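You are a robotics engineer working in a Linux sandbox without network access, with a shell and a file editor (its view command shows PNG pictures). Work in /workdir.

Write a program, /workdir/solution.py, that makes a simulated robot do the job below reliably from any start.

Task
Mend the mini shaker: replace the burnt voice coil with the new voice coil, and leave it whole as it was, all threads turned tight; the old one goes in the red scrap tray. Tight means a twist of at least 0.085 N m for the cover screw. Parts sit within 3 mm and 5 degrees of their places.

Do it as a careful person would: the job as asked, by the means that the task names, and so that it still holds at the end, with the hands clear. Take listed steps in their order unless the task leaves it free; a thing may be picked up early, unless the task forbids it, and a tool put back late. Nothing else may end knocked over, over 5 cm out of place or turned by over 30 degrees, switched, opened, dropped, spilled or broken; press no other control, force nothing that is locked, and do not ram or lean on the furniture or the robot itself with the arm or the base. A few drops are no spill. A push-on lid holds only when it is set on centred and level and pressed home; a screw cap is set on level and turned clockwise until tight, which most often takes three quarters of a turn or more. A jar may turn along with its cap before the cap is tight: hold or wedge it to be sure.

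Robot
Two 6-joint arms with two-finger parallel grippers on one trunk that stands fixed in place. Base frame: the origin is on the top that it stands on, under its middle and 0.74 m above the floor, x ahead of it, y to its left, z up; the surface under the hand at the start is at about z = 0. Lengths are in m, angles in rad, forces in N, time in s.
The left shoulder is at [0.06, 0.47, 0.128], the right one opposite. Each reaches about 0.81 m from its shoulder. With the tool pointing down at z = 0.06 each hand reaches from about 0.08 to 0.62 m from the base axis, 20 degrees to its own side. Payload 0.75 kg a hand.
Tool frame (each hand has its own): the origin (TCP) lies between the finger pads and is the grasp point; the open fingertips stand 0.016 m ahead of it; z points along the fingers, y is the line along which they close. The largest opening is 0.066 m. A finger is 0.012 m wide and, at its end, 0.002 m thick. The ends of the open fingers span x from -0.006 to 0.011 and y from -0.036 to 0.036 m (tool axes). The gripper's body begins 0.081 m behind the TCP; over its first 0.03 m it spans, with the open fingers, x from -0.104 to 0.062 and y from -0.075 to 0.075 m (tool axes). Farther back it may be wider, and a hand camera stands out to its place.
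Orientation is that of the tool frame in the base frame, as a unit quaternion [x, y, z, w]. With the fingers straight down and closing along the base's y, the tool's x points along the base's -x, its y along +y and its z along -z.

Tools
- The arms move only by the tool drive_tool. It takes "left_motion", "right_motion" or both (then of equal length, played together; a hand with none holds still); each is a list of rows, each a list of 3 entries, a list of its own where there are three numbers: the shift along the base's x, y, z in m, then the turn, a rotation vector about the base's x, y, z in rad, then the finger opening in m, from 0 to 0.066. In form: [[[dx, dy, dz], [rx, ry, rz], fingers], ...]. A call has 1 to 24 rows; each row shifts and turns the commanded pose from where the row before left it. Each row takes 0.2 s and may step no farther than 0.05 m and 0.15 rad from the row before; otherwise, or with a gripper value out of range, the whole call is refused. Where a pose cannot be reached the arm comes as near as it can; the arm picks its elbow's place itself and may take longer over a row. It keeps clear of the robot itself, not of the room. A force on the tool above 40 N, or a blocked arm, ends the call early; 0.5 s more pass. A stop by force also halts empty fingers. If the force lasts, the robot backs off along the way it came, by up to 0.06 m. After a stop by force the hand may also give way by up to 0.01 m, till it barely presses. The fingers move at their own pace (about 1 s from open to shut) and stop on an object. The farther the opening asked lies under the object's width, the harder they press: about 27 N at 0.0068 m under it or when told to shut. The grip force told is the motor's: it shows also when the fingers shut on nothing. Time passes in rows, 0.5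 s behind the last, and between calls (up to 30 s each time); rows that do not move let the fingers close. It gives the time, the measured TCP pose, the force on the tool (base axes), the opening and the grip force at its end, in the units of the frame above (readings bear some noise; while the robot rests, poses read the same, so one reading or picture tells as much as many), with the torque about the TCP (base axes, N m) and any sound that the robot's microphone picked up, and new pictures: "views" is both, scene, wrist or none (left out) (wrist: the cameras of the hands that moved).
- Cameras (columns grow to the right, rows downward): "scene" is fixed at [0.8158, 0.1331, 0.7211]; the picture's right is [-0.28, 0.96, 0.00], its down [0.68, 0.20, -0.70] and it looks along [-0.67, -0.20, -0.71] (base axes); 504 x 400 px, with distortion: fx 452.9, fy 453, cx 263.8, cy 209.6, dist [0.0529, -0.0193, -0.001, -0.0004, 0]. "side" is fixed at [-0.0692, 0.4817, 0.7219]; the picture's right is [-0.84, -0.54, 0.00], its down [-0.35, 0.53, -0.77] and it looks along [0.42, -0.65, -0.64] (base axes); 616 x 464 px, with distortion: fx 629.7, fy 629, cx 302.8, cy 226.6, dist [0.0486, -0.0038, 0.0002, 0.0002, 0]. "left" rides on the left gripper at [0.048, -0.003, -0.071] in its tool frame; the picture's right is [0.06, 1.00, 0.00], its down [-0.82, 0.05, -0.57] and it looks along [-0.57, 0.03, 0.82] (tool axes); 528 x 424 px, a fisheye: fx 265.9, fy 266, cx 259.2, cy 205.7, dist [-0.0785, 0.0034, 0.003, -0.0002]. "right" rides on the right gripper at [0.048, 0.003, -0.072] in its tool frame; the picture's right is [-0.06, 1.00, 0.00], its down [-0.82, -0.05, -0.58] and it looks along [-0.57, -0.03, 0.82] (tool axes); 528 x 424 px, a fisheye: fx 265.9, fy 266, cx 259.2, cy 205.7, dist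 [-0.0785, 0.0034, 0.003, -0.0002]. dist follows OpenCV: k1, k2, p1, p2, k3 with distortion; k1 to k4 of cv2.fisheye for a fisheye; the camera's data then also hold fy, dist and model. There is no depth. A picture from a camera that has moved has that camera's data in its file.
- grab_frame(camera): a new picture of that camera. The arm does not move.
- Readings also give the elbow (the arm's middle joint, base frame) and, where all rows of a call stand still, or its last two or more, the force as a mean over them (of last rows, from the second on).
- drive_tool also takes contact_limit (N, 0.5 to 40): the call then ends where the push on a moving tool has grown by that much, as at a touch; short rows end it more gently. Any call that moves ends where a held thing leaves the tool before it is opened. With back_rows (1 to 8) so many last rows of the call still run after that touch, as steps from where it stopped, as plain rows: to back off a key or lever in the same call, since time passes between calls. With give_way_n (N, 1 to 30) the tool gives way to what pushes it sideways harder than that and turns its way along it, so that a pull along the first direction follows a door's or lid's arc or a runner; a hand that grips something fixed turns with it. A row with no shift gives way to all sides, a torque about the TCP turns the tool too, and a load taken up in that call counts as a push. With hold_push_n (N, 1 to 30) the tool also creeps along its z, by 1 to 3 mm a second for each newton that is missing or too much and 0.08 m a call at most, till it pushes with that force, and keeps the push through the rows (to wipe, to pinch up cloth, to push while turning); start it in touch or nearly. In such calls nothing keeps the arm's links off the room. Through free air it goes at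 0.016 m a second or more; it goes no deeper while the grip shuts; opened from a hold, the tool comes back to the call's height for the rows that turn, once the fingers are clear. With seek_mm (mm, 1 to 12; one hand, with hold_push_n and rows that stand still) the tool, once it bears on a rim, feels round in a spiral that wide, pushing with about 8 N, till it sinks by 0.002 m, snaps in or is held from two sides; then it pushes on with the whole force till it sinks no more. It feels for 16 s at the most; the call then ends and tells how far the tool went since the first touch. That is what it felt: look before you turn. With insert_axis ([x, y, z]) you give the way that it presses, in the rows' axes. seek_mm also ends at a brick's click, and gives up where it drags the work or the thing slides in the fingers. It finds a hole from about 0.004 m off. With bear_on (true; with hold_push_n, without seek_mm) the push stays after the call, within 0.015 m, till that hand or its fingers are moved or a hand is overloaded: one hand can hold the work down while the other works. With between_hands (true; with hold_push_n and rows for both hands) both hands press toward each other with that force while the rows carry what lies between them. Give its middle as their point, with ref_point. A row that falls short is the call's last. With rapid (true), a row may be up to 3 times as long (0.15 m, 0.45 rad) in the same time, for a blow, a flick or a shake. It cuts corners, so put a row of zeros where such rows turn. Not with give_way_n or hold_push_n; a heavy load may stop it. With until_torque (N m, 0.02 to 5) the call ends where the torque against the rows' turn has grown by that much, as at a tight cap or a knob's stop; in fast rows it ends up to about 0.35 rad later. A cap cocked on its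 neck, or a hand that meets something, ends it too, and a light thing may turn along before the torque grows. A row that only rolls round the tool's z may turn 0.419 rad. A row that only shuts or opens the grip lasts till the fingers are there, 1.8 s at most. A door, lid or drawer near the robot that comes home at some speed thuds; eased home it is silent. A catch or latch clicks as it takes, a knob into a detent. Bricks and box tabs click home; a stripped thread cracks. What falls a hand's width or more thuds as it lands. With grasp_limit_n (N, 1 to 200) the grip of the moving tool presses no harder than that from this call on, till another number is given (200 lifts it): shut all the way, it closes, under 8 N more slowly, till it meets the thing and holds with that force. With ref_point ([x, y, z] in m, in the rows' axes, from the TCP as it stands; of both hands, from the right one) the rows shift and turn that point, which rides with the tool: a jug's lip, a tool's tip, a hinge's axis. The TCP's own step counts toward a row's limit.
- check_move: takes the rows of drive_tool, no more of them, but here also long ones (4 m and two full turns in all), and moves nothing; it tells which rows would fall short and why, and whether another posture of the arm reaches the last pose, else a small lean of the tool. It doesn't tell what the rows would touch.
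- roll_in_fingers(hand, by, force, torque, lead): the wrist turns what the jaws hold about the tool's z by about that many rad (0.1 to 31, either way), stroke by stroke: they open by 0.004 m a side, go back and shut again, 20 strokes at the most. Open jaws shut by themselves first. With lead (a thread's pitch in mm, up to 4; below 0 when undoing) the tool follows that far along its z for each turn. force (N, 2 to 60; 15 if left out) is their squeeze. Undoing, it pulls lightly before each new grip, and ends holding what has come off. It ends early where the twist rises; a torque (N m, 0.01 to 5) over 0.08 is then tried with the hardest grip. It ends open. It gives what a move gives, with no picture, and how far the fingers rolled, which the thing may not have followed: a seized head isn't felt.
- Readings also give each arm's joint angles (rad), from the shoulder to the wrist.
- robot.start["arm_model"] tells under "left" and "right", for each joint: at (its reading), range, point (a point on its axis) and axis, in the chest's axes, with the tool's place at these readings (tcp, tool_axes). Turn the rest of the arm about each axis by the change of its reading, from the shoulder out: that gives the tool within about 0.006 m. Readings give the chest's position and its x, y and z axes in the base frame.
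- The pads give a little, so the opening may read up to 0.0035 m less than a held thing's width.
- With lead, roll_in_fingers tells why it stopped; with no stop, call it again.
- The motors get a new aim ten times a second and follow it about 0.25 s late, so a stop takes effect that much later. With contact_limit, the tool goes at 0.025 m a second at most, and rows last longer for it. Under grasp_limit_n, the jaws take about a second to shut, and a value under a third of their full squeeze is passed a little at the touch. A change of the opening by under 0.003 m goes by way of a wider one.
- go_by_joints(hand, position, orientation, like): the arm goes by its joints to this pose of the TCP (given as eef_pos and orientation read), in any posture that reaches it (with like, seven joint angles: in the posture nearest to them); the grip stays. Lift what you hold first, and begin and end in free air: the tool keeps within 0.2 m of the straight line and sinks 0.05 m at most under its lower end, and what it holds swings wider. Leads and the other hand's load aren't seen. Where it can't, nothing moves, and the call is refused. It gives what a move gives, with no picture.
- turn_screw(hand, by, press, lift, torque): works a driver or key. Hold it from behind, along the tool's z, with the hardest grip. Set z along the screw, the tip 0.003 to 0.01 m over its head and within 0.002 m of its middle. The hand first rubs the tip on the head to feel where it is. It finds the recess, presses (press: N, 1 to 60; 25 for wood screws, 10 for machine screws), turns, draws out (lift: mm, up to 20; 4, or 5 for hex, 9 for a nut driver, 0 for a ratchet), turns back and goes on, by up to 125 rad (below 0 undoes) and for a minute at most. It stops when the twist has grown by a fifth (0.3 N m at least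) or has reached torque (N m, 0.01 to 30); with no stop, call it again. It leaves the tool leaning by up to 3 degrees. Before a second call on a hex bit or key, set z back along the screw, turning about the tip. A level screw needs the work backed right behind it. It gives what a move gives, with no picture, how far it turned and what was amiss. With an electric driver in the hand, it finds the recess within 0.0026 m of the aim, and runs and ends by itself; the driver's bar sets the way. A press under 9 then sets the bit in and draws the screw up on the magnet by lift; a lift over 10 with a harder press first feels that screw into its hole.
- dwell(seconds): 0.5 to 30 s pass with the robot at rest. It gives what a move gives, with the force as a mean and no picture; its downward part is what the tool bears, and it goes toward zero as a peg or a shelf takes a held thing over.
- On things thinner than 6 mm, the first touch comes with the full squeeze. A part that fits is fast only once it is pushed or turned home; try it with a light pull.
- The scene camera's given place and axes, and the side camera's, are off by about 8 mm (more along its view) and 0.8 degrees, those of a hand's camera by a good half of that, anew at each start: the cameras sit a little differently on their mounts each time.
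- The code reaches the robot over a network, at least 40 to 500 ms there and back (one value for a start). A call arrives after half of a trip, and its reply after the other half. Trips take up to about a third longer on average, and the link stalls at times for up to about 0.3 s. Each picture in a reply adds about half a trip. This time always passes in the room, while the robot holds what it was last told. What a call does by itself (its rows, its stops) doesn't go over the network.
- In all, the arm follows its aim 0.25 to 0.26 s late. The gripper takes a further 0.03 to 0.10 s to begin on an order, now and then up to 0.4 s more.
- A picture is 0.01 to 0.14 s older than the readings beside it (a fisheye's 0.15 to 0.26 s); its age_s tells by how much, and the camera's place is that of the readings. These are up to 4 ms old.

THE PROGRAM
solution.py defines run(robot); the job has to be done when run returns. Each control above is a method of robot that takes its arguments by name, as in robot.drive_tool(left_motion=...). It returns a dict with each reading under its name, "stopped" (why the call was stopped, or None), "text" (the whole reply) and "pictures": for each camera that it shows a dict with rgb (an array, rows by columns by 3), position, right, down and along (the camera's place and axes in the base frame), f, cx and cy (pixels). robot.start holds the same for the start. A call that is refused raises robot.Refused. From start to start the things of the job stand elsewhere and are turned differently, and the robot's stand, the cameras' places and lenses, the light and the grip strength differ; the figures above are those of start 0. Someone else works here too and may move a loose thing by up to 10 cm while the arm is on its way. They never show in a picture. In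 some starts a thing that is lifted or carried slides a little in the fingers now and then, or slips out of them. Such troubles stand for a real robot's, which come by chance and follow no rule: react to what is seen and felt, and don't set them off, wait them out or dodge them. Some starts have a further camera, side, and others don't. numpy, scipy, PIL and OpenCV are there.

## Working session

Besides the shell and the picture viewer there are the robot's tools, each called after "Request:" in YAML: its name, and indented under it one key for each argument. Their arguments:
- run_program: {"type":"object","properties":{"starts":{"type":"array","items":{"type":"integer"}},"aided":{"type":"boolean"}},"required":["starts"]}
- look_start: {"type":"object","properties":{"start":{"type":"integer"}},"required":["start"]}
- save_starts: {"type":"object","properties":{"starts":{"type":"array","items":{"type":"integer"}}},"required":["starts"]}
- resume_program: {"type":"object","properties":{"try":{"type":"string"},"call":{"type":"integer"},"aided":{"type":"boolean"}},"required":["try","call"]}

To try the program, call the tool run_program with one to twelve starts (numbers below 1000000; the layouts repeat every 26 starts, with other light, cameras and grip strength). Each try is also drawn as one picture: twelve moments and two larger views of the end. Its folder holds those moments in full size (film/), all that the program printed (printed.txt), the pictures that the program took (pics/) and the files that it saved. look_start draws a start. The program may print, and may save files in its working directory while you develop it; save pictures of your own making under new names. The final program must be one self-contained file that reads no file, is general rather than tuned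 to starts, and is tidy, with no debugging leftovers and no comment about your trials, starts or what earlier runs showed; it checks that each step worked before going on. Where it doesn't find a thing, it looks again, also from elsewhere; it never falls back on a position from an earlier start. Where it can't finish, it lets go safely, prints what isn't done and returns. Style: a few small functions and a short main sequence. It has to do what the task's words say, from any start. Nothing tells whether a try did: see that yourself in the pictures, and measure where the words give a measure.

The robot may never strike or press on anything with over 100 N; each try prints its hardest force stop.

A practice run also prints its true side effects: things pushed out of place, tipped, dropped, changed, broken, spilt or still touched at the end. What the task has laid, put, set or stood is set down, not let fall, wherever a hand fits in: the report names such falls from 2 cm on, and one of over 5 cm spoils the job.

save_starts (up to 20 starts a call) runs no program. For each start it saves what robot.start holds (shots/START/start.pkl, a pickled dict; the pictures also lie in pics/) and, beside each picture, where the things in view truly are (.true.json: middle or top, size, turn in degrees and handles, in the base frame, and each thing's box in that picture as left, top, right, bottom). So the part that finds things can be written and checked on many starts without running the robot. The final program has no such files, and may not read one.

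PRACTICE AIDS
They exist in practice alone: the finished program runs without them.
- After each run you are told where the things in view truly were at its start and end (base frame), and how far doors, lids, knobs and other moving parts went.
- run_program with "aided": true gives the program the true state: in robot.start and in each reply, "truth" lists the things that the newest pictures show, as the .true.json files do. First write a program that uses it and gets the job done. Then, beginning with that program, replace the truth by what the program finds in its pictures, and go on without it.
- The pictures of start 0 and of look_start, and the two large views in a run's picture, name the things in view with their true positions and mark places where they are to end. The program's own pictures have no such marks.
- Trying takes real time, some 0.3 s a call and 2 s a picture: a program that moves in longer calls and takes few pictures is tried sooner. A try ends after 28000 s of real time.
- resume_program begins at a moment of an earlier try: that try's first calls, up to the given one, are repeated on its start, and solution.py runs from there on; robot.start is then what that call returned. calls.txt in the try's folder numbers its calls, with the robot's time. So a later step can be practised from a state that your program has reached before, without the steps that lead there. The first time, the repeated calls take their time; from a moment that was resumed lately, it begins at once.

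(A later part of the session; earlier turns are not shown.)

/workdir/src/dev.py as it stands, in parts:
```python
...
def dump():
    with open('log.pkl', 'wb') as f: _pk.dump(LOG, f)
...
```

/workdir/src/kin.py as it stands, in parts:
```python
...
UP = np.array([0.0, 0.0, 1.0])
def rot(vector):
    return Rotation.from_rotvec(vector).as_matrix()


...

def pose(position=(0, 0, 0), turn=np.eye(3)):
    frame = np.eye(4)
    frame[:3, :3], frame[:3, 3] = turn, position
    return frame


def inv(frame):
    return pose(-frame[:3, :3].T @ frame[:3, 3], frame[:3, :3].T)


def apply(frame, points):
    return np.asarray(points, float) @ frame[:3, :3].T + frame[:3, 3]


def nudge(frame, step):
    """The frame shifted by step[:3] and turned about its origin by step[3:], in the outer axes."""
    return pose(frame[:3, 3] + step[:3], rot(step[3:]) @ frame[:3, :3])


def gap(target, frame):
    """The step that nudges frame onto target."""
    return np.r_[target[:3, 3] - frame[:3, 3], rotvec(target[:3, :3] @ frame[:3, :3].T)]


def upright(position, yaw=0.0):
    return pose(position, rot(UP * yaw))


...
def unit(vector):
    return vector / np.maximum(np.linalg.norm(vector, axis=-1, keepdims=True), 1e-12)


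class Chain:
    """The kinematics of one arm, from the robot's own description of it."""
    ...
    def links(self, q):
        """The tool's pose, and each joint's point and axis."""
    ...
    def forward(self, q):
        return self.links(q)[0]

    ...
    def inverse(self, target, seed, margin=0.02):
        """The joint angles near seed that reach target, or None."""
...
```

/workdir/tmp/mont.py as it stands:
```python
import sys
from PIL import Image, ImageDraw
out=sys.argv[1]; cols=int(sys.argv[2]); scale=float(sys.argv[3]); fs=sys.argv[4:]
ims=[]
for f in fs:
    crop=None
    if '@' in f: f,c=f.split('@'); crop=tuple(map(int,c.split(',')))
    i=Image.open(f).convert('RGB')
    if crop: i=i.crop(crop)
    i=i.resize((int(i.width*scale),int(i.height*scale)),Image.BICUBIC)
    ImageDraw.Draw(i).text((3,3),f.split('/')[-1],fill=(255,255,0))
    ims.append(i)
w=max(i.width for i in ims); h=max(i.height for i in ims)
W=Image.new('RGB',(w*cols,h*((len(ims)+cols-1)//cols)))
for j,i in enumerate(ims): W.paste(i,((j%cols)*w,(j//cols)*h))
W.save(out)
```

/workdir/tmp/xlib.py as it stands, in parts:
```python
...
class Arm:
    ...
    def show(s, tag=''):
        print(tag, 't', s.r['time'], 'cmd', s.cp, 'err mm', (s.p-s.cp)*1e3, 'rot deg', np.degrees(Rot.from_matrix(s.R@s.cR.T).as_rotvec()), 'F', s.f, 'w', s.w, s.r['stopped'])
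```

View /workdir/tmp/a.png

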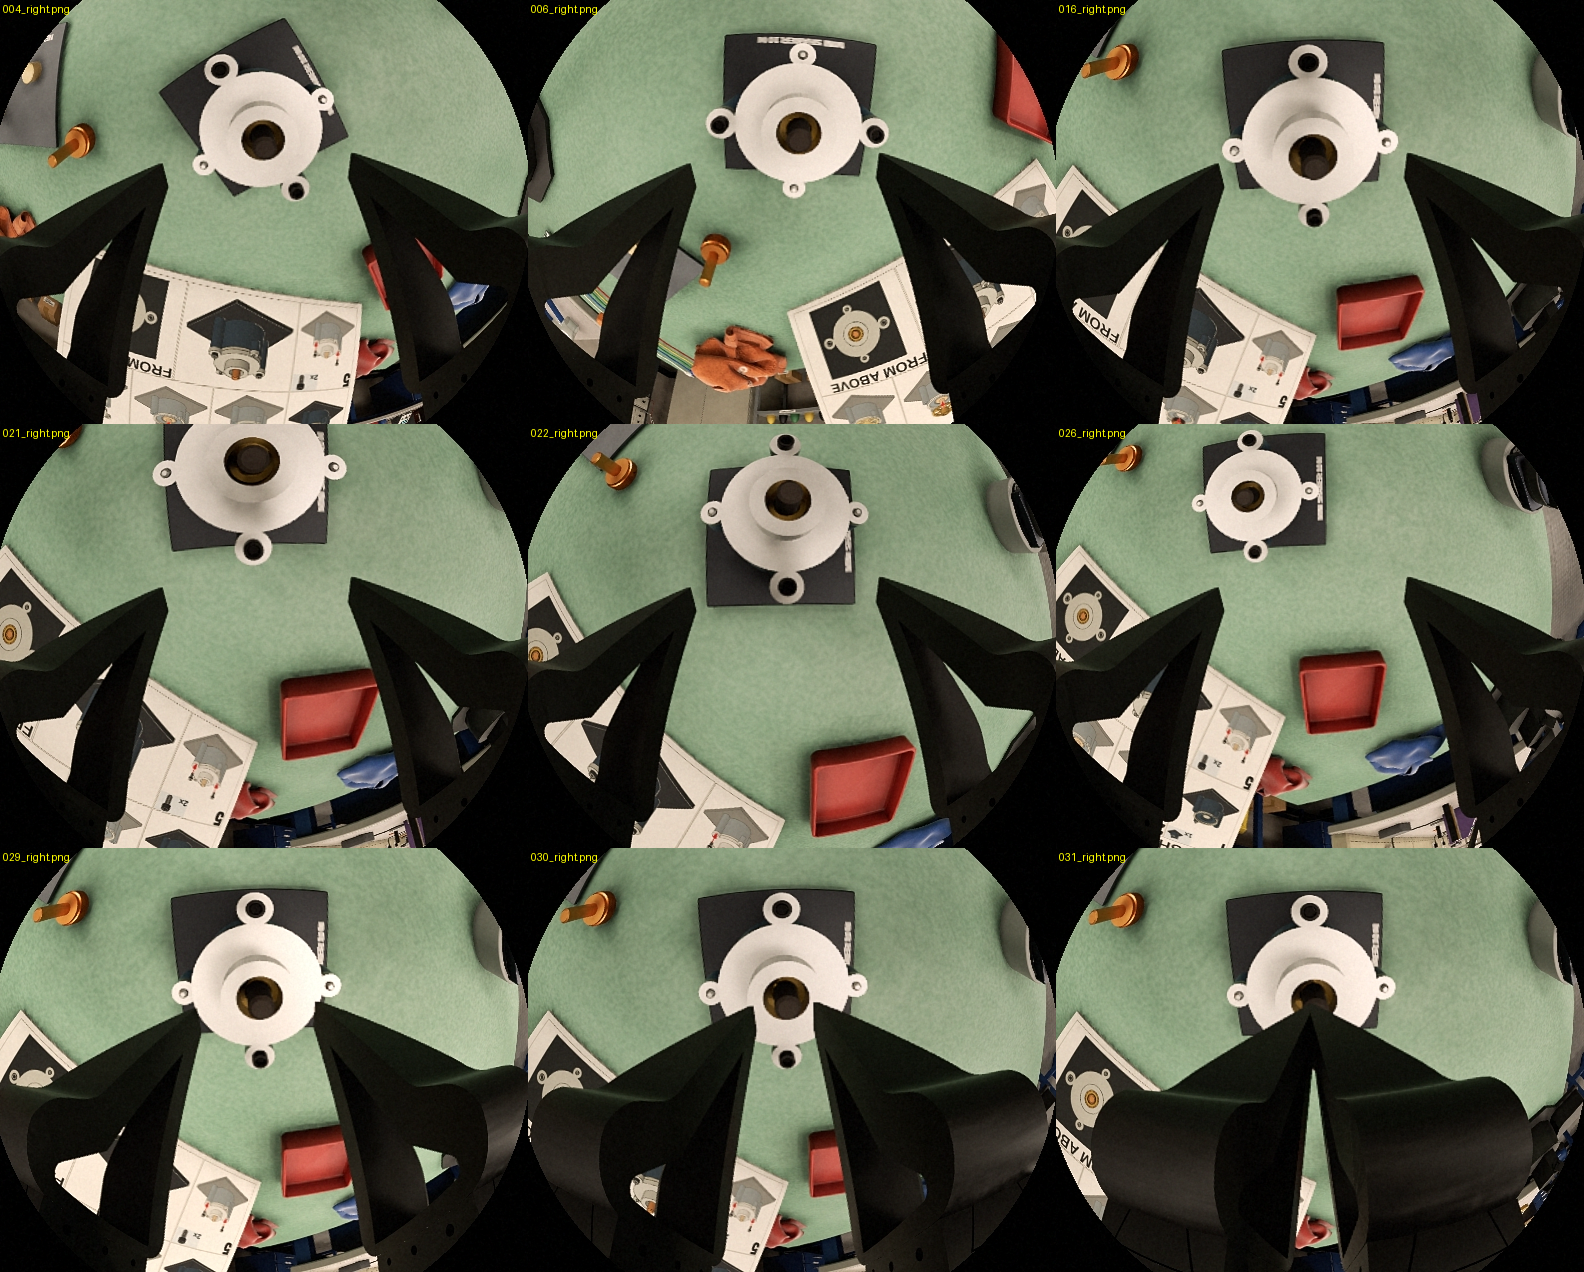

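```bash
cd /workdir; cat > src/vis.py <<'E'


# ---------------------------------------------------------------- cameras and edge fitting


class View:
    """One picture with its lens; frame is the camera's pose in the base frame."""

    def __init__(self, picture, frame=None):
        self.rgb = np.asarray(picture["rgb"])[:, :, :3].astype(np.float32) / 255
        axes = np.array([picture["right"], picture["down"], picture["along"]], float).T
        self.told = pose(picture["position"], Rotation.from_matrix(axes).as_matrix())
        self.frame = self.told if frame is None else frame
        self.focal = np.array([picture["f"], picture.get("fy", picture["f"])])
        self.centre = np.array([picture["cx"], picture["cy"]])
        self.dist = np.array(picture.get("dist", np.zeros(5)), float)
        self.fisheye = picture.get("model") == "fisheye"
        self.hidden = np.zeros(self.rgb.shape[:2], bool)
        if self.fisheye:
            rows, columns = np.indices(self.hidden.shape)
            self.hidden |= np.hypot(columns - self.centre[0], rows - self.centre[1]) > 258

    def bend(self, value):
        """The distorted radius for an angle off the axis (fisheye) or its tangent."""
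        terms = self.dist if self.fisheye else self.dist[:2]
        return value * (1 + sum(k * value ** (2 * i + 2) for i, k in enumerate(terms)))

    def pixels(self, points):
        """Where points given in the camera's own axes show."""
        aside = np.maximum(np.hypot(points[..., 0], points[..., 1]), 1e-9)
        angle = np.minimum(np.arctan2(aside, points[..., 2]), 1.6 if self.fisheye else 0.9)
        radius = self.bend(angle if self.fisheye else np.tan(angle))
        return points[..., :2] * (radius / aside)[..., None] * self.focal + self.centre

    def project(self, points):
        return self.pixels(apply(inv(self.frame), points))

    def rays(self, pixels):
        """The directions of pixels in the camera's own axes."""
        flat = (np.asarray(pixels, float) - self.centre) / self.focal
        radius = np.maximum(np.linalg.norm(flat, axis=-1), 1e-9)
        table = np.linspace(0, 1.6, 800)
        angle = np.interp(radius, self.bend(table), table if self.fisheye else np.arctan(table))
        return np.concatenate([flat * (np.sin(angle) / radius)[..., None], np.cos(angle)[..., None]], -1)

    def on_level(self, pixels, height):
        """Where the rays of pixels meet the level plane at that height."""
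        rays = self.rays(pixels) @ self.frame[:3, :3].T
        reach = (height - self.frame[2, 3]) / np.minimum(rays[..., 2], -0.02)
        return self.frame[:3, 3] + rays * reach[..., None]

    def sample(self, pixels, image=None):
        image = self.rgb if image is None else image
        flat = np.asarray(pixels, np.float32).reshape(-1, 2)
        planes = image.reshape(image.shape[:2] + (-1,))
        values = [ndimage.map_coordinates(planes[..., i], flat[:, ::-1].T, order=1, mode="nearest")
                  for i in range(planes.shape[2])]
        return np.stack(values, -1).reshape(np.shape(pixels)[:-1] + image.shape[2:])

    def shows(self, pixels):
        column, row = np.moveaxis(np.round(pixels).astype(int), -1, 0)
        height, width = self.hidden.shape
        inside = (column > 0) & (column < width - 1) & (row > 0) & (row < height - 1)
        return inside & ~self.hidden[row.clip(0, height - 1), column.clip(0, width - 1)]


class Drum:
    """An upright cylinder of a model, with a bore if it is a ring; tones are (top, side, bore's wall)."""

    def __init__(self, x, y, radius, low, high, tones, bore=0.0):
        self.middle, self.radius, self.bore = np.array([x, y]), radius, bore
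        self.low, self.high, self.tones = low, high, tones

    def span(self, eye, rays, radius):
        """Where rays enter and leave the endless cylinder of that radius."""
        start = eye[:2] - self.middle
        a = np.maximum((rays[:, :2] ** 2).sum(1), 1e-12)
        b = rays[:, :2] @ start
        square = b * b - a * (start @ start - radius ** 2)
        root = np.sqrt(np.maximum(square, 0))
        return np.where(square > 0, (-b - root) / a, np.inf), np.where(square > 0, (-b + root) / a, -np.inf)

    def hit(self, eye, rays):
        """The distance along each ray, and which of the tones it meets."""
        levels = (np.array([[self.low], [self.high]]) - eye[2]) / np.where(rays[:, 2] == 0, 1e-9, rays[:, 2])
        enter, leave = self.span(eye, rays, self.radius)
        face = (enter > levels.min(0)).astype(int)
        enter, leave = np.maximum(enter, levels.min(0)), np.minimum(leave, levels.max(0))
        if self.bore:
            hole_in, hole_out = self.span(eye, rays, self.bore)
            through = (enter > hole_in) & (enter < hole_out)
            enter, face = np.where(through, hole_out, enter), np.where(through, 2, face)
        return np.where((enter < leave) & (enter > 0), enter, np.inf), face

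    def edges(self, eye, spacing):
        """Points on the rims and outlines, and the direction of the edge at each."""
        points, along = [], []
        for radius in filter(None, (self.radius, self.bore)):
            angles = np.linspace(0, 2 * np.pi, int(np.clip(2 * np.pi * radius / spacing, 16, 100)), endpoint=False)
            out = np.c_[np.cos(angles), np.sin(angles), 0 * angles]
            for height in (self.low, self.high):
                points.append(np.r_[self.middle, height] + radius * out)
                along.append(np.cross(UP, out))
        towards = eye[:2] - self.middle
        count = int((self.high - self.low) / spacing)
        if count and np.hypot(*towards) > 1.1 * self.radius:
            for sign in (-1, 1):
                angle = np.arctan2(towards[1], towards[0]) + sign * np.arccos(self.radius / np.hypot(*towards))
                foot = self.middle + self.radius * np.array([np.cos(angle), np.sin(angle)])
                points.append(np.c_[np.tile(foot, (count, 1)), np.linspace(self.low, self.high, count + 2)[1:-1]])
                along.append(np.tile(UP, (count, 1)))
        return np.vstack(points), np.vstack(along)


class Slab:
    """An upright box of a model, centred on its axis; tones are (top, side)."""

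    def __init__(self, half_x, half_y, low, high, tones):
        self.corners, self.tones = np.array([[-half_x, -half_y, low], [half_x, half_y, high]]), tones

    def hit(self, eye, rays):
        walls = (self.corners[:, None] - eye) / np.where(rays == 0, 1e-9, rays)
        enter, leave = walls.min(0).max(1), walls.max(0).min(1)
        return np.where((enter < leave) & (enter > 0), enter, np.inf), (walls.min(0).argmax(1) < 2).astype(int)

    def edges(self, eye, spacing):
        points, along = [], []
        for axis in (0, 1):
            run = np.linspace(*self.corners[:, axis], int(self.corners[1, axis] / spacing) + 2)[1:-1]
            for across in self.corners[:, 1 - axis]:
                for height in self.corners[:, 2]:
                    line = np.full((len(run), 3), height)
                    line[:, axis], line[:, 1 - axis] = run, across
                    points.append(line)
                    along.append(np.tile(np.eye(3)[axis], (len(run), 1)))
        return np.vstack(points), np.vstack(along)


def trace(scene, rays, ground):
    """For rays from the camera into a scene of (solids, pose in the camera's axes): the depth, tone and owner met."""
    depth, owner = np.full(len(rays), np.inf), np.full(len(rays), -1)
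    tone = np.tile(np.array(ground, float), (len(rays), 1))
    for index, (solids, frame) in enumerate(scene):
        eye, local = inv(frame)[:3, 3], rays @ frame[:3, :3]
        for solid in solids:
            reach, face = solid.hit(eye, local)
            nearer = reach < depth
            depth[nearer], owner[nearer] = reach[nearer], index
            tone[nearer] = np.array(solid.tones, float)[face[nearer]]
    return depth, tone, owner


def outline(view, solids, frame, others, ground, spacing=0.002):
    """The model's edges that should show: their points, pixels, normals in the picture and change of tone."""
    parts = [solid.edges(inv(frame)[:3, 3], spacing) for solid in solids]
    points, along = (np.vstack(column) for column in zip(*parts))
    seen = apply(frame, points)
    pixels = view.pixels(seen)
    normals = unit(view.pixels(apply(frame, points + 1e-4 * along)) - pixels)[:, ::-1] * [1, -1]
    scene = [(solids, frame)] + list(others)
    depth = trace(scene, unit(seen), ground)[0]
    keep = (depth > np.linalg.norm(seen, axis=1) - 0.0008) & view.shows(pixels + 3 * normals) & view.shows(pixels - 3 * normals)
    index = np.flatnonzero(keep)
    probes = pixels[index] + np.array([-2.2, -0.3, 0.3, 2.2])[:, None, None] * normals[index]
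    tones = trace(scene, view.rays(probes.reshape(-1, 2)), ground)[1].reshape(4, -1, 3)
    change = tones[2] - tones[1]
    clean = np.abs(tones[0] - tones[1]).sum(1) + np.abs(tones[3] - tones[2]).sum(1) < 0.25 * np.abs(change).sum(1)
    good = clean & (np.linalg.norm(change, axis=1) > 0.2)
    return points[index[good]], pixels[index[good]], normals[index[good]], change[good]


def find_edges(view, pixels, normals, change, reach):
    """How far along its normal each edge truly lies, and its strength as a share of the expected one."""
    steps = np.arange(-reach - 2, reach + 2.01, 0.5)
    where = pixels[:, None] + steps[None, :, None] * normals[:, None]
    profile = np.einsum("nsc,nc->ns", view.sample(where), change / (change ** 2).sum(1, keepdims=True))
    slope = ndimage.gaussian_filter1d(profile, 1.4, axis=1, order=1, mode="nearest") * 7
    slope[~view.shows(where)] = 0
    peak = 4 + (np.minimum(slope, 0.9 + 0.1 * slope) * np.exp(-0.35 * (steps / reach) ** 2))[:, 4:-4].argmax(1)
    rows = np.arange(len(peak))
    for _ in range(2):
        peak = np.clip(peak + slope[rows[:, None], peak[:, None] + [-1, 0, 1]].argmax(1) - 1, 1, len(steps) - 2)
    before, at, after = (slope[rows, peak + k] for k in (-1, 0, 1))
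    shift = np.clip(0.5 * (before - after) / np.minimum(before - 2 * at + after, -1e-9), -1, 1)
    return steps[peak] + 0.5 * shift, at
E
cat > tmp/geo.py <<'E'
import pickle,sys
exec(open('src/kin.py').read()+open('src/vis.py').read())
np.set_printoptions(precision=3, suppress=True, linewidth=200)
MAT=(.5,.65,.5); WH=(.9,.9,.9); WS=(.5,.6,.5); BK=(.17,.17,.17); BL=(.18,.25,.3); DK=(.2,.15,.1); GR=(.6,.6,.6)
G0=dict(ph=.06,pz=.008,R=.034,z=.075,ex=.044,er=.009,ez=.075,dy=.041,dr=.0065,dz=.075,br=.018,bz=.091,hr=.011,sr=.005,sz=.081,Rb=.034,dh=.003)
def model(g):
    m=[Slab(g['ph'],g['ph'],0,g['pz'],(BK,BK)),Drum(0,0,g['Rb'],.008,.062,(BL,BL)),Drum(0,0,g['R'],.062,g['z'],(WH,WS)),
       Drum(0,0,g['br'],g['z'],g['bz'],(WH,WH,DK),g['hr']),Drum(0,0,.0105,.075,.082,(DK,DK)),Drum(0,0,.006,.08,.104,(DK,DK))]
    for s in (-1,1):
        m+=[Drum(s*g['ex'],0,g['er'],.067,g['ez'],(WH,WS)),Drum(s*g['ex'],0,.007,.008,.067,(BL,BL)),Drum(s*g['ex'],0,g['sr'],g['ez'],g['sz'],(BK,BK)),
            Drum(0,s*g['dy'],g['dr'],.067,g['dz'],(WH,WS)),Drum(0,s*g['dy'],.0055,.05,.067,(BL,BL))]
    return m
def darkmask(v):
    d=(v.rgb.max(2)<0.16).astype(np.uint8); d[v.hidden]=0
    d=cv2.morphologyEx(d,cv2.MORPH_OPEN,np.ones((3,3)))
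    n,l=cv2.connectedComponents(d); k=set(l[330,60:470])-{0}
    m=np.isin(l,list(k)); m[:140]=False
    return ndimage.binary_dilation(m,iterations=3)
def fit(v,m,T,reaches=(16,10,6,3,2,2)):
    for reach in reaches:
        P,px,N,ch=outline(v,m,T,[],MAT)
        off,st=find_edges(v,px,N,ch,reach); ok=st>0.25
        P,tgt,N=P[ok],(px+off[:,None]*N)[ok],N[ok]
        f=lambda x:((v.pixels(apply(nudge(T,x*[1,1,1,10,10,10]),P))-tgt)*N).sum(1)
        s=least_squares(f,np.zeros(6),loss='cauchy',f_scale=max(.4,reach/6),x_scale=1e-3)
        T=nudge(T,s.x*[1,1,1,10,10,10])
    return T,(P,tgt,N,s.fun)
def draw(v,pts,name,box=None,sc=4):
    im=cv2.resize((v.rgb[:,:,::-1]*255).astype(np.uint8),None,fx=sc,fy=sc,interpolation=cv2.INTER_CUBIC)
    for p,c in pts:
        for q in p: cv2.circle(im,tuple(np.round((q+.5)*sc-.5).astype(int)),1,c,-1)
    if box: im=im[box[1]*sc:box[3]*sc,box[0]*sc:box[2]*sc]
    cv2.imwrite(name,im)
def load(run):
    L=pickle.load(open(run+'/log.pkl','rb')); out=[]
    b=[t for t in L[0]['reply']['truth'] if t['name']=='mini shaker body'][0]
    B=upright(b['centre'][:2]+[0],np.radians(b['yaw']))
    for e in L[1:]:
        if e['name']!='note' and e['reply'].get('pictures'):
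            for side,p in e['reply']['pictures'].items():
                out.append((side,p,e['reply']))
    return L[0]['reply'],B,out
if __name__=='__main__':
  res={}
  for run in sys.argv[1:]:
    st,B,pics=load(run); m=model(G0); corr=None; res[run]=[]
    for i,(side,p,r) in enumerate(pics):
        v=View(p); v.hidden|=darkmask(v)
        T=inv(v.told)@B
        w=(v.rgb.min(2)>0.62*np.percentile(v.rgb.min(2),99)/0.9+0.08).astype(np.uint8)
        n,l,s,c=cv2.connectedComponentsWithStats(w)
        e=v.pixels(apply(T,[0,0,.077]))
        k=min((k for k in range(1,n) if s[k,4]>1500),key=lambda k:np.linalg.norm(c[k]-e))
        if corr is None or i<10:
            a,b=v.rays(e),v.rays(c[k]); corr=pose(turn=rot(np.cross(a,b)))
        T,(P,tgt,N,f)=fit(v,m,corr@T); corr=T@inv(inv(v.told)@B)
        res[run].append(T)
        print(i,len(P),'rms %.2f'%np.sqrt(np.mean(np.minimum(f**2,4))),gap(B@inv(T),v.told)*[1e3,1e3,1e3,57.3,57.3,57.3]) if i%4==0 else 0
        if i==10: draw(v,[(v.pixels(apply(T,P)),(0,0,255)),(tgt,(255,0,0))],'tmp/a_%s.png'%run[-2:],(140,10,380,250))
  pickle.dump(res,open('tmp/geo.pkl','wb'))
E
time python3 tmp/geo.py runs/004_start{1,4,14}; python3 tmp/mont.py tmp/a.png 2 0.8 tmp/a_t1.png tmp/a_14.png
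```

```text
0 317 rms 0.95 [ 1.615 -2.704  4.664  3.314  3.038 -0.393]
4 333 rms 1.17 [ 2.972 -1.983  6.89   3.442  3.206 -1.251]
8 327 rms 1.16 [-0.477 -0.057  3.517  2.898  3.13  -1.224]
12 300 rms 1.18 [ 1.856 -1.256  6.049  3.149  3.6   -1.4  ]
16 355 rms 1.37 [ 0.865 -0.331  6.334  3.035  3.249 -1.74 ]
20 236 rms 1.08 [ 1.402 -0.845  5.013  3.168  3.204 -1.316]
24 308 rms 1.12 [ 1.431 -0.617  5.111  3.125  3.278 -1.338]
28 322 rms 1.17 [ 1.362 -1.027  5.18   3.148  3.35  -1.372]
32 334 rms 1.16 [ 1.161 -1.376  5.046  3.218  3.241 -1.175]
0 364 rms 1.08 [ 6.242 -3.345 -4.642  0.86   3.574  1.69 ]
4 327 rms 1.17 [ 6.773 -3.316 -2.914  0.619  3.504  0.89 ]
8 337 rms 1.15 [ 3.736 -1.871 -5.354  0.748  3.577  0.956]
12 329 rms 1.16 [ 6.458 -2.631 -3.112  0.585  3.795  0.816]
16 330 rms 1.09 [ 5.92  -5.28  -3.831  1.244  4.249  0.929]
20 305 rms 1.14 [ 5.733 -2.41  -3.924  0.736  3.61   0.861]
24 337 rms 1.16 [ 5.78  -2.762 -4.022  0.738  3.562  0.932]
28 319 rms 1.18 [ 5.965 -2.655 -3.965  0.573  3.615  0.819]
32 335 rms 1.14 [ 6.075 -2.966 -4.382  0.643  3.605  0.877]
36 352 rms 1.06 [ 5.966 -3.635 -4.688  0.728  3.632  1.165]
0 391 rms 1.24 [-1.432 -8.632  1.187  3.766 -2.309  1.208]
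4 305 rms 1.18 [-2.886 -5.517  3.261  3.861 -2.408 -0.013]
8 304 rms 1.19 [ 2.646 -8.276  0.223  3.648 -2.098  0.024]
12 88 rms 1.35 [-186.055  -23.936   49.699   -0.609  -33.947    2.685]
16 132 rms 1.37 [-108.372   64.037   98.573  -10.341   -8.914    4.412]
20 174 rms 1.02 [-256.565  265.454 -210.622  -77.12   -53.259   -0.337]
24 48 rms 0.85 [-148.005   47.808 -355.965  -83.985 -102.247    3.289]
28 64 rms 0.87 [-138.954   42.944 -355.253  -83.314 -102.191    2.366]
32 50 rms 0.76 [-153.427   40.307 -356.199  -80.757  -99.195    7.774]
real	0m26.639s
user	0m26.069s
sys	0m0.511s
```

View /workdir/tmp/a.png

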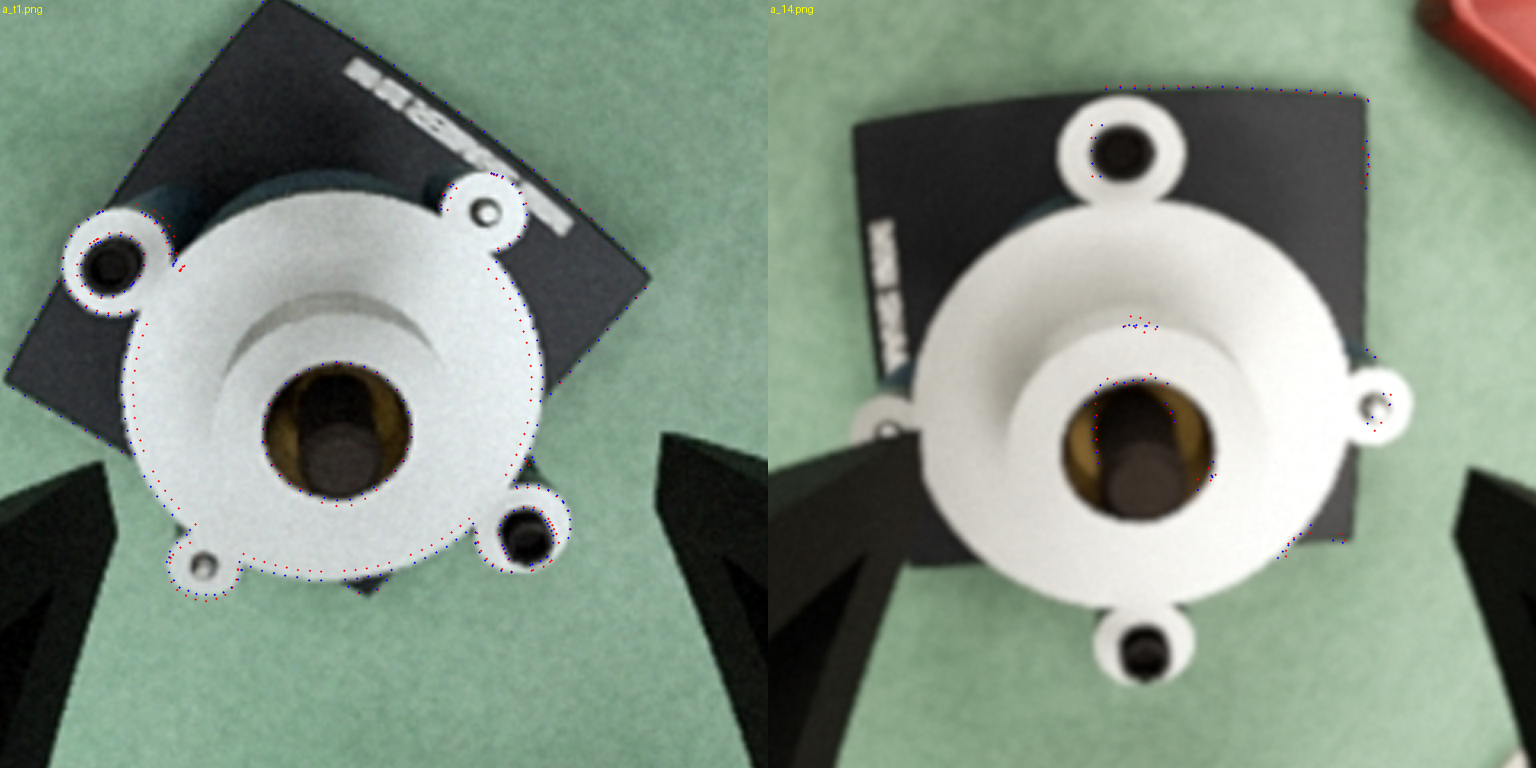

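```bash
cd /workdir; cat > tmp/ba.py <<'E'
import sys
sys.argv=['x']; exec(open('tmp/geo.py').read().split("if __name__")[0])
from scipy.spatial import cKDTree
res=pickle.load(open('tmp/geo.pkl','rb'))
def allpts(m,T): return np.vstack([s.edges(inv(T)[:3,3],.002)[0] for s in m])
def bundle(model,g,free,data,iters=5,reaches=(4,3,2,2,2),others=None):
    nr=max(d[2] for d in data)+1; bloom=np.zeros(nr)
    for it in range(iters):
        m=model(g); ms=[model({**g,k:g[k]+1e-7}) for k in free]
        H=np.zeros((len(free)+nr,)*2); b=np.zeros(len(free)+nr); keep=[]; rr=[]
        for d in data:
            v,T,run=d
            P,px,N,ch=outline(v,m,T,[],MAT); off,st=find_edges(v,px,N,ch,reaches[it]); ok=st>.25
            P,px,N,ch,off=P[ok],px[ok],N[ok],ch[ok],off[ok]
            A=allpts(m,T); idx=cKDTree(A).query(P)[1]
            Jg=[]
            for mk in ms:
                Ak=allpts(mk,T)
                Jg.append(((v.pixels(apply(T,Ak[idx]))-px)*N).sum(1)/1e-7*1e-3 if len(Ak)==len(A) else 0*off)
            Jb=np.zeros((len(P),nr)); Jb[:,run]=-ch.mean(1)
            Jg=np.c_[np.array(Jg).T,Jb]
            Jp=np.array([((v.pixels(apply(nudge(T,e*1e-6),P))-px)*N).sum(1)/1e-6 for e in np.eye(6)]).T
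            r=off-Jb@bloom; w=1/(1+(r/(1.0 if it<2 else .3))**2); rr.append(r)
            Hpp=np.linalg.inv(Jp.T@(Jp*w[:,None])); Hpg=Jp.T@(Jg*w[:,None]); bp=Jp.T@(w*r)
            H+=Jg.T@(Jg*w[:,None])-Hpg.T@Hpp@Hpg; b+=Jg.T@(w*r)-Hpg.T@Hpp@bp; keep.append((Hpp,Hpg,bp))
        C=np.linalg.inv(H+1e-2*np.eye(len(b))); x=C@b
        for k,dx in zip(free,x): g[k]+=dx*1e-3
        bloom+=x[len(free):]
        for d,(Hpp,Hpg,bp) in zip(data,keep): d[1]=nudge(d[1],Hpp@(bp-Hpg@x))
        print(it,'mad %.3f'%np.median(np.abs(np.concatenate(rr))),{k:round(float(g[k])*1e3,2) for k in free},bloom)
    print('sd',dict(zip(free,np.round(.2*np.sqrt(np.diag(C)),2).tolist())))
    return g
if __name__=='__main__':
    data=[]; R=[]
    for j,run in enumerate(['runs/004_start1','runs/004_start4','runs/004_start14']):
        st,B,pics=load(run)
        for i,(side,p,r) in enumerate(pics):
            if j==2 and i>9: break
            v=View(p); v.hidden|=darkmask(v); data.append([v,res[run][i],j]); R.append((run,i))
    g=dict(G0); g['R']=g['Rb']=.0355
    g=bundle(model,g,['pz','R','ex','er','ez','dy','dr','dz','bz','hr','sr','sz'],data,8,(4,3,3,2,2,2,2,2))
    pickle.dump((g,{k:d[1] for k,d in zip(R,data)}),open('tmp/ba.pkl','wb'))
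    for n,i in (('t1',10),('14',36+14)):
        v,T,_=data[i]; P,px,N,ch=outline(v,model(g),T,[],MAT); off,st=find_edges(v,px,N,ch,2)
        draw(v,[(px,(0,0,255)),(px+off[:,None]*N,(255,0,0))],'tmp/a_%s.png'%n,(140,10,380,250))
E
time python3 tmp/ba.py; python3 tmp/mont.py tmp/a.png 2 0.8 tmp/a_t1.png tmp/a_14.png
```

```text
0 mad 0.407 {'pz': 8.12, 'R': 35.73, 'ex': 43.66, 'er': 9.09, 'ez': 75.0, 'dy': 40.62, 'dr': 6.63, 'dz': 75.0, 'bz': 91.24, 'hr': 11.27, 'sr': 4.81, 'sz': 80.37} [0.411 0.246 0.7  ]
1 mad 0.144 {'pz': 7.88, 'R': 35.77, 'ex': 43.61, 'er': 9.15, 'ez': 75.0, 'dy': 40.43, 'dr': 6.76, 'dz': 75.0, 'bz': 91.31, 'hr': 11.22, 'sr': 4.75, 'sz': 80.42} [0.31  0.124 0.634]
2 mad 0.139 {'pz': 8.0, 'R': 35.81, 'ex': 43.66, 'er': 9.17, 'ez': 75.0, 'dy': 40.46, 'dr': 6.78, 'dz': 75.0, 'bz': 91.18, 'hr': 11.24, 'sr': 4.75, 'sz': 80.36} [0.304 0.112 0.644]
3 mad 0.131 {'pz': 8.05, 'R': 35.83, 'ex': 43.69, 'er': 9.18, 'ez': 75.0, 'dy': 40.47, 'dr': 6.79, 'dz': 75.0, 'bz': 91.12, 'hr': 11.25, 'sr': 4.76, 'sz': 80.31} [0.302 0.109 0.648]
4 mad 0.128 {'pz': 8.07, 'R': 35.83, 'ex': 43.7, 'er': 9.18, 'ez': 75.0, 'dy': 40.47, 'dr': 6.8, 'dz': 75.0, 'bz': 91.1, 'hr': 11.25, 'sr': 4.76, 'sz': 80.3} [0.301 0.108 0.649]
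5 mad 0.127 {'pz': 8.08, 'R': 35.84, 'ex': 43.71, 'er': 9.18, 'ez': 75.0, 'dy': 40.47, 'dr': 6.81, 'dz': 75.0, 'bz': 91.09, 'hr': 11.26, 'sr': 4.76, 'sz': 80.29} [0.3   0.107 0.648]
6 mad 0.127 {'pz': 8.09, 'R': 35.84, 'ex': 43.71, 'er': 9.18, 'ez': 75.0, 'dy': 40.47, 'dr': 6.81, 'dz': 75.0, 'bz': 91.08, 'hr': 11.26, 'sr': 4.76, 'sz': 80.28} [0.298 0.105 0.647]
7 mad 0.127 {'pz': 8.09, 'R': 35.84, 'ex': 43.71, 'er': 9.18, 'ez': 75.0, 'dy': 40.47, 'dr': 6.82, 'dz': 75.0, 'bz': 91.08, 'hr': 11.26, 'sr': 4.76, 'sz': 80.28} [0.298 0.105 0.647]
sd {'pz': 0.04, 'R': 0.01, 'ex': 0.01, 'er': 0.01, 'ez': 2.0, 'dy': 0.01, 'dr': 0.01, 'dz': 2.0, 'bz': 0.01, 'hr': 0.0, 'sr': 0.01, 'sz': 0.02}
real	0m44.310s
user	0m43.869s
sys	0m0.639s
```

View /workdir/tmp/a.png

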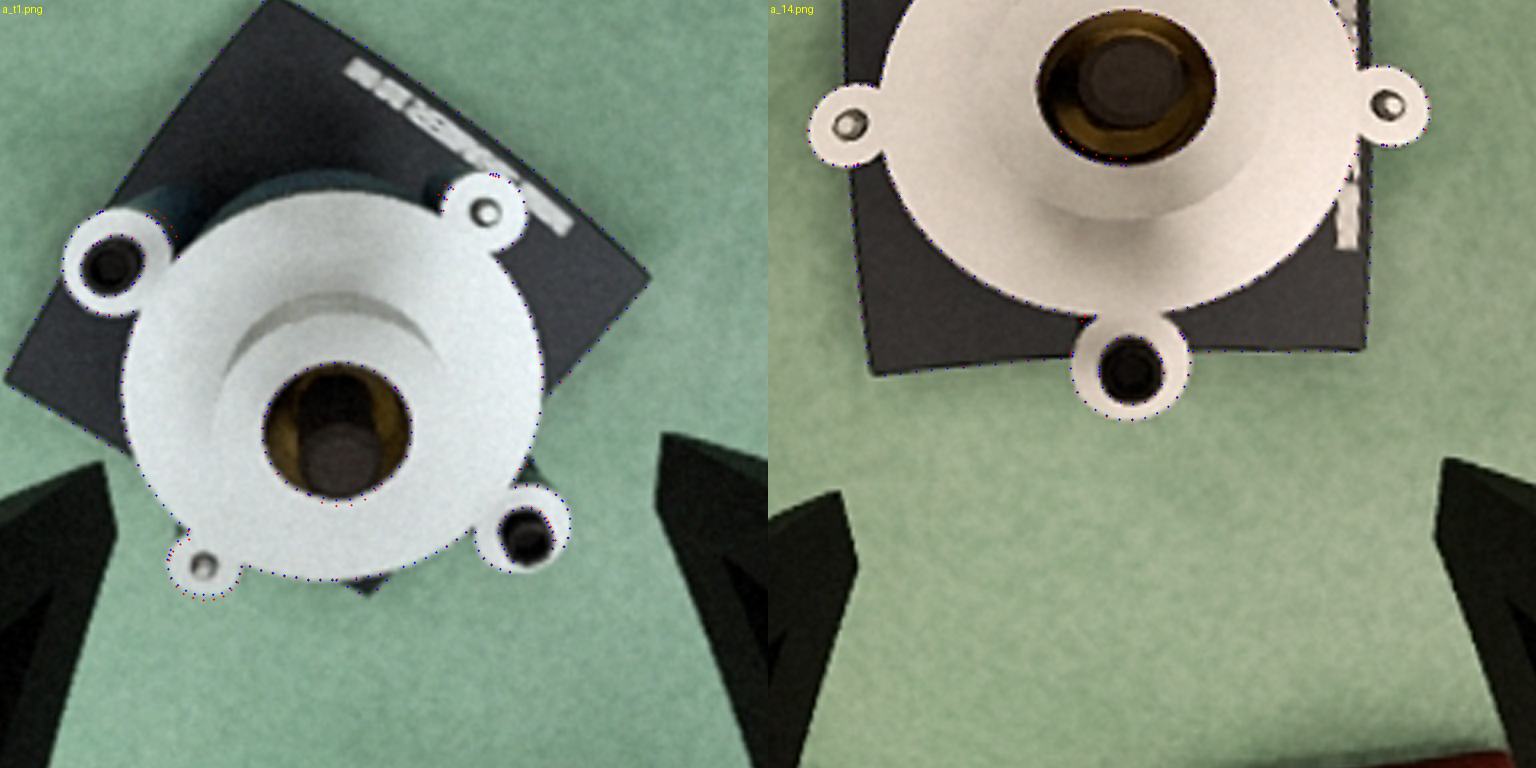

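```bash
cd /workdir; sed -i "s/g=dict(G0); g\['R'\]=g\['Rb'\]=.0355/g=dict(G0); g['R']=g['Rb']=.0357; g.update(ez=.0749,dz=.0745,z=.07495,pz=.0081,bz=.0911,sz=.0805)/; s/\['pz','R','ex','er','ez'/['pz','z','R','ex','er','ez'/" tmp/ba.py; python3 tmp/ba.py | tail -2
cat > tmp/he.py <<'E'
import sys
sys.argv=['x']; exec(open('tmp/geo.py').read().split("if __name__")[0])
g,TT=pickle.load(open('tmp/ba.pkl','rb'))
def mount(side):
    s=1 if side=='right' else -1
    R=np.array([[-.0606*s,.9982,0],[-.8163,-.0496*s,-.5755],[-.5745,-.0349*s,.8178]]).T
    return pose([.0477,.0029*s,-.071],Rotation.from_matrix(R).as_matrix())
for run in ['runs/004_start1','runs/004_start4','runs/004_start14']:
    st,B,pics=load(run); side=pics[0][0]; ch=Chain(st,side); D=[]
    for i,(side,p,r) in enumerate(pics):
        if (run,i) not in TT: continue
        v=View(p); qr=np.array(r[side+'_joint angles'])[ch.used]
        q=ch.inverse(v.told@inv(mount(side)),qr)
        D.append((qr,q,TT[run,i],np.array(r[side+'_contact_force'])))
    print(run,'q from cam - q read (mrad) sd',np.std([d[1]-d[0] for d in D],0)*1e3, np.mean([d[1]-d[0] for d in D],0)*1e3)
    def true(x,q):
        _,pts,ax=ch.links(q); tool=ch.forward(q)
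        arm=lambda j:np.cross(tool[:3,3]*.5+pts[4]*.5-pts[j],-UP)@ax[j]
        dq=x[:6]+x[18:24]*np.array([arm(j) for j in range(6)])
        return ch.forward(q+dq)@nudge(mount(side),x[6:12])
    def f(x,raw=False):
        Bx=nudge(B,x[12:18]); out=[]
        for qr,q,T,F in D:
            W=true(x,q)@T; out.append(gap(W@pose([0,0,.075]),Bx@pose([0,0,.075])))
        out=np.array(out)
        if raw: return out
        return np.r_[(out/[.0003,.0003,.0003,.002,.002,.002]).ravel(),x[:6]/.05,x[6:9]/.004,x[9:12]/.005,x[12:14]/.0003,x[14]/1e-4,x[15:17]/1e-4,x[17]/.005,x[18:24]/.1]
    s=least_squares(f,np.zeros(24),x_scale=1e-3); x=s.x
    print(' dq deg',np.degrees(x[:6]),'sag',x[18:24],'\n mount',x[6:9]*1e3,np.degrees(x[9:12]),'body',x[12:18]*1e3)
    o=f(x,True)*[1e3,1e3,1e3,57.3,57.3,57.3]; print(' sd',o.std(0)); 
    if run.endswith('4'): print(np.c_[o,[d[3] for d in D]].round(1)[:24])
E
python3 tmp/he.py
```

```text
7 mad 0.112 {'pz': 9.34, 'z': 75.96, 'R': 35.98, 'ex': 43.85, 'er': 9.22, 'ez': 76.09, 'dy': 40.86, 'dr': 7.07, 'dz': 74.0, 'bz': 91.87, 'hr': 11.27, 'sr': 4.76, 'sz': 81.12} [0.205 0.036 0.556]
sd {'pz': 0.05, 'z': 0.03, 'R': 0.01, 'ex': 0.01, 'er': 0.01, 'ez': 0.03, 'dy': 0.01, 'dr': 0.01, 'dz': 0.03, 'bz': 0.03, 'hr': 0.0, 'sr': 0.0, 'sz': 0.03}
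runs/004_start1 q from cam - q read (mrad) sd [0.607 1.471 2.531 0.622 1.324 0.606] [-0.604  1.653 -3.217 -0.999  2.664 -1.034]
 dq deg [-1.151 -2.206  0.383  3.848 -0.643  0.127] sag [-0.     0.025  0.029  0.029 -0.007 -0.   ] 
 mount [-2.735 -1.038  1.539] [-0.551  0.054  0.005] body [ 0.359  0.64   0.004 -0.035 -0.033 -3.904]
 sd [0.317 0.324 0.579 0.133 0.058 0.093]
runs/004_start4 q from cam - q read (mrad) sd [0.705 0.898 1.049 0.478 0.781 0.679] [ 0.224  1.202 -0.991  0.75   1.464 -0.127]
 dq deg [-1.903  0.362 -0.236  3.375  1.731 -2.653] sag [ 0.    -0.01  -0.008  0.018 -0.035  0.   ] 
 mount [-2.76   0.936  5.421] [-0.002 -0.241 -0.031] body [ -0.091   0.057  -0.003  -0.006  -0.012 -12.394]
 sd [0.11  0.145 0.185 0.039 0.035 0.021]
[[ -0.3   0.1   0.3  -0.   -0.    0.   -3.7  -6.5  -3.3]
 [  0.   -0.1  -0.1   0.1   0.    0.    0.8   2.4   4.4]
 [  0.   -0.1   0.1   0.   -0.1   0.   -0.5  -1.    1.9]
 [ -0.2   0.3  -0.    0.   -0.1  -0.    2.7   4.5   3.3]
 [  0.1  -0.1  -0.1   0.1  -0.   -0.    0.4  -0.3   1.3]
 [  0.1   0.1  -0.1   0.   -0.    0.   -5.3  -6.2  -3. ]
 [ -0.2   0.1   0.    0.    0.    0.   -5.6 -10.   -4.1]
 [ -0.   -0.1   0.1   0.   -0.   -0.1  -1.5  -2.3   0.5]
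 [  0.1  -0.1   0.    0.   -0.   -0.    4.6   6.8   2.1]
 [  0.    0.    0.1   0.   -0.   -0.    5.    8.    1.5]
 [  0.   -0.2  -0.2  -0.   -0.   -0.    3.6   4.1   2.5]
 [  0.1   0.    0.1   0.    0.    0.   -6.1 -10.3  -2.6]
 [  0.1  -0.2  -0.6  -0.1  -0.   -0.    6.8  11.6   1.5]
 [  0.1  -0.2   0.1  -0.    0.   -0.    6.4   8.1   0.4]
 [  0.   -0.1  -0.   -0.1   0.    0.   -7.7 -11.8  -3.4]
 [ -0.    0.   -0.1  -0.1   0.1   0.  -11.3 -18.4  -5.2]
 [  0.    0.2   0.2   0.    0.   -0.    9.7  14.6   2.5]
 [  0.1   0.   -0.2  -0.1  -0.   -0.    6.1  10.    1. ]
 [ -0.1   0.3  -0.2  -0.   -0.    0.   -6.  -12.1  -5.6]
 [  0.2  -0.2   0.5   0.    0.    0.   -8.4 -10.   -5.4]
 [  0.   -0.1   0.    0.   -0.   -0.    7.2  10.3   1.2]
 [  0.   -0.   -0.    0.   -0.    0.    4.7   8.   -0.9]
 [  0.   -0.1   0.1   0.   -0.    0.    1.7   2.   -3.1]
 [  0.1   0.1  -0.2  -0.   -0.   -0.    3.1   6.1  -3.4]]
runs/004_start14 q from cam - q read (mrad) sd [0.451 0.678 0.686 0.643 0.483 0.342] [ 0.086 -0.532  0.36  -1.425  2.526 -1.43 ]
 dq deg [ 0.733 -0.64  -1.603 -3.171  2.082  0.888] sag [ 0.     0.08  -0.013 -0.097  0.028  0.   ] 
 mount [-2.666 -5.853 -7.936] [0.62  0.077 0.016] body [ 0.083 -0.001 -0.006  0.023 -0.05  -9.116]
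 sd [8.908 6.936 9.069 2.18  2.961 0.623]
[[ -4.8  -3.2   3.3  -0.8   1.    0.1  -7.   11.5  -6.2]
 [ -3.7  -1.6   2.9  -0.5   1.2   0.3  -1.8   4.    0.2]
 [ -3.8  -1.    2.9  -0.2   1.2   0.2  -5.9   7.7  -1.9]
 [ -3.    0.3   3.    0.1   1.    0.2  -5.5  10.1  -3.5]
 [ -3.7  -1.7   3.1  -0.5   1.2   0.3   5.   -8.3   3.4]
 [ -2.7  -3.3   3.   -1.    0.8   0.2   2.3  -4.8   0. ]
 [ -1.6  -3.4   3.   -1.1   0.5   0.2   0.6  -0.6  -2.1]
 [ -0.6  -3.3   3.2  -1.    0.2   0.2  -3.    4.5  -5. ]
 [ -2.6  -3.3   2.9  -1.    0.8   0.2   2.5  -5.1  -0.9]
 [ 26.5  20.5 -27.2   6.5  -9.   -1.9   2.3  -4.2  -1.1]]
```

```bash
cd /workdir; python3 - <<'E'
import numpy as np, cv2
def g(f,b,s):
    i=cv2.imread(f)[b[1]:b[3],b[0]:b[2]]; i=((i/255.)**0.55*255).astype(np.uint8)
    return cv2.resize(i,None,fx=s,fy=s,interpolation=cv2.INTER_CUBIC)
P='runs/004_start4/pics/'
a=g(P+'022_right.png',(0,130,520,424),3)[:,:1560]
b=g(P+'030_right.png',(190,140,320,250),6); c=g(P+'031_right.png',(190,140,320,250),6)
cv2.imwrite('tmp/a.png',np.vstack([a,np.hstack([b,c])]))
E
```

```text
(no output)
```

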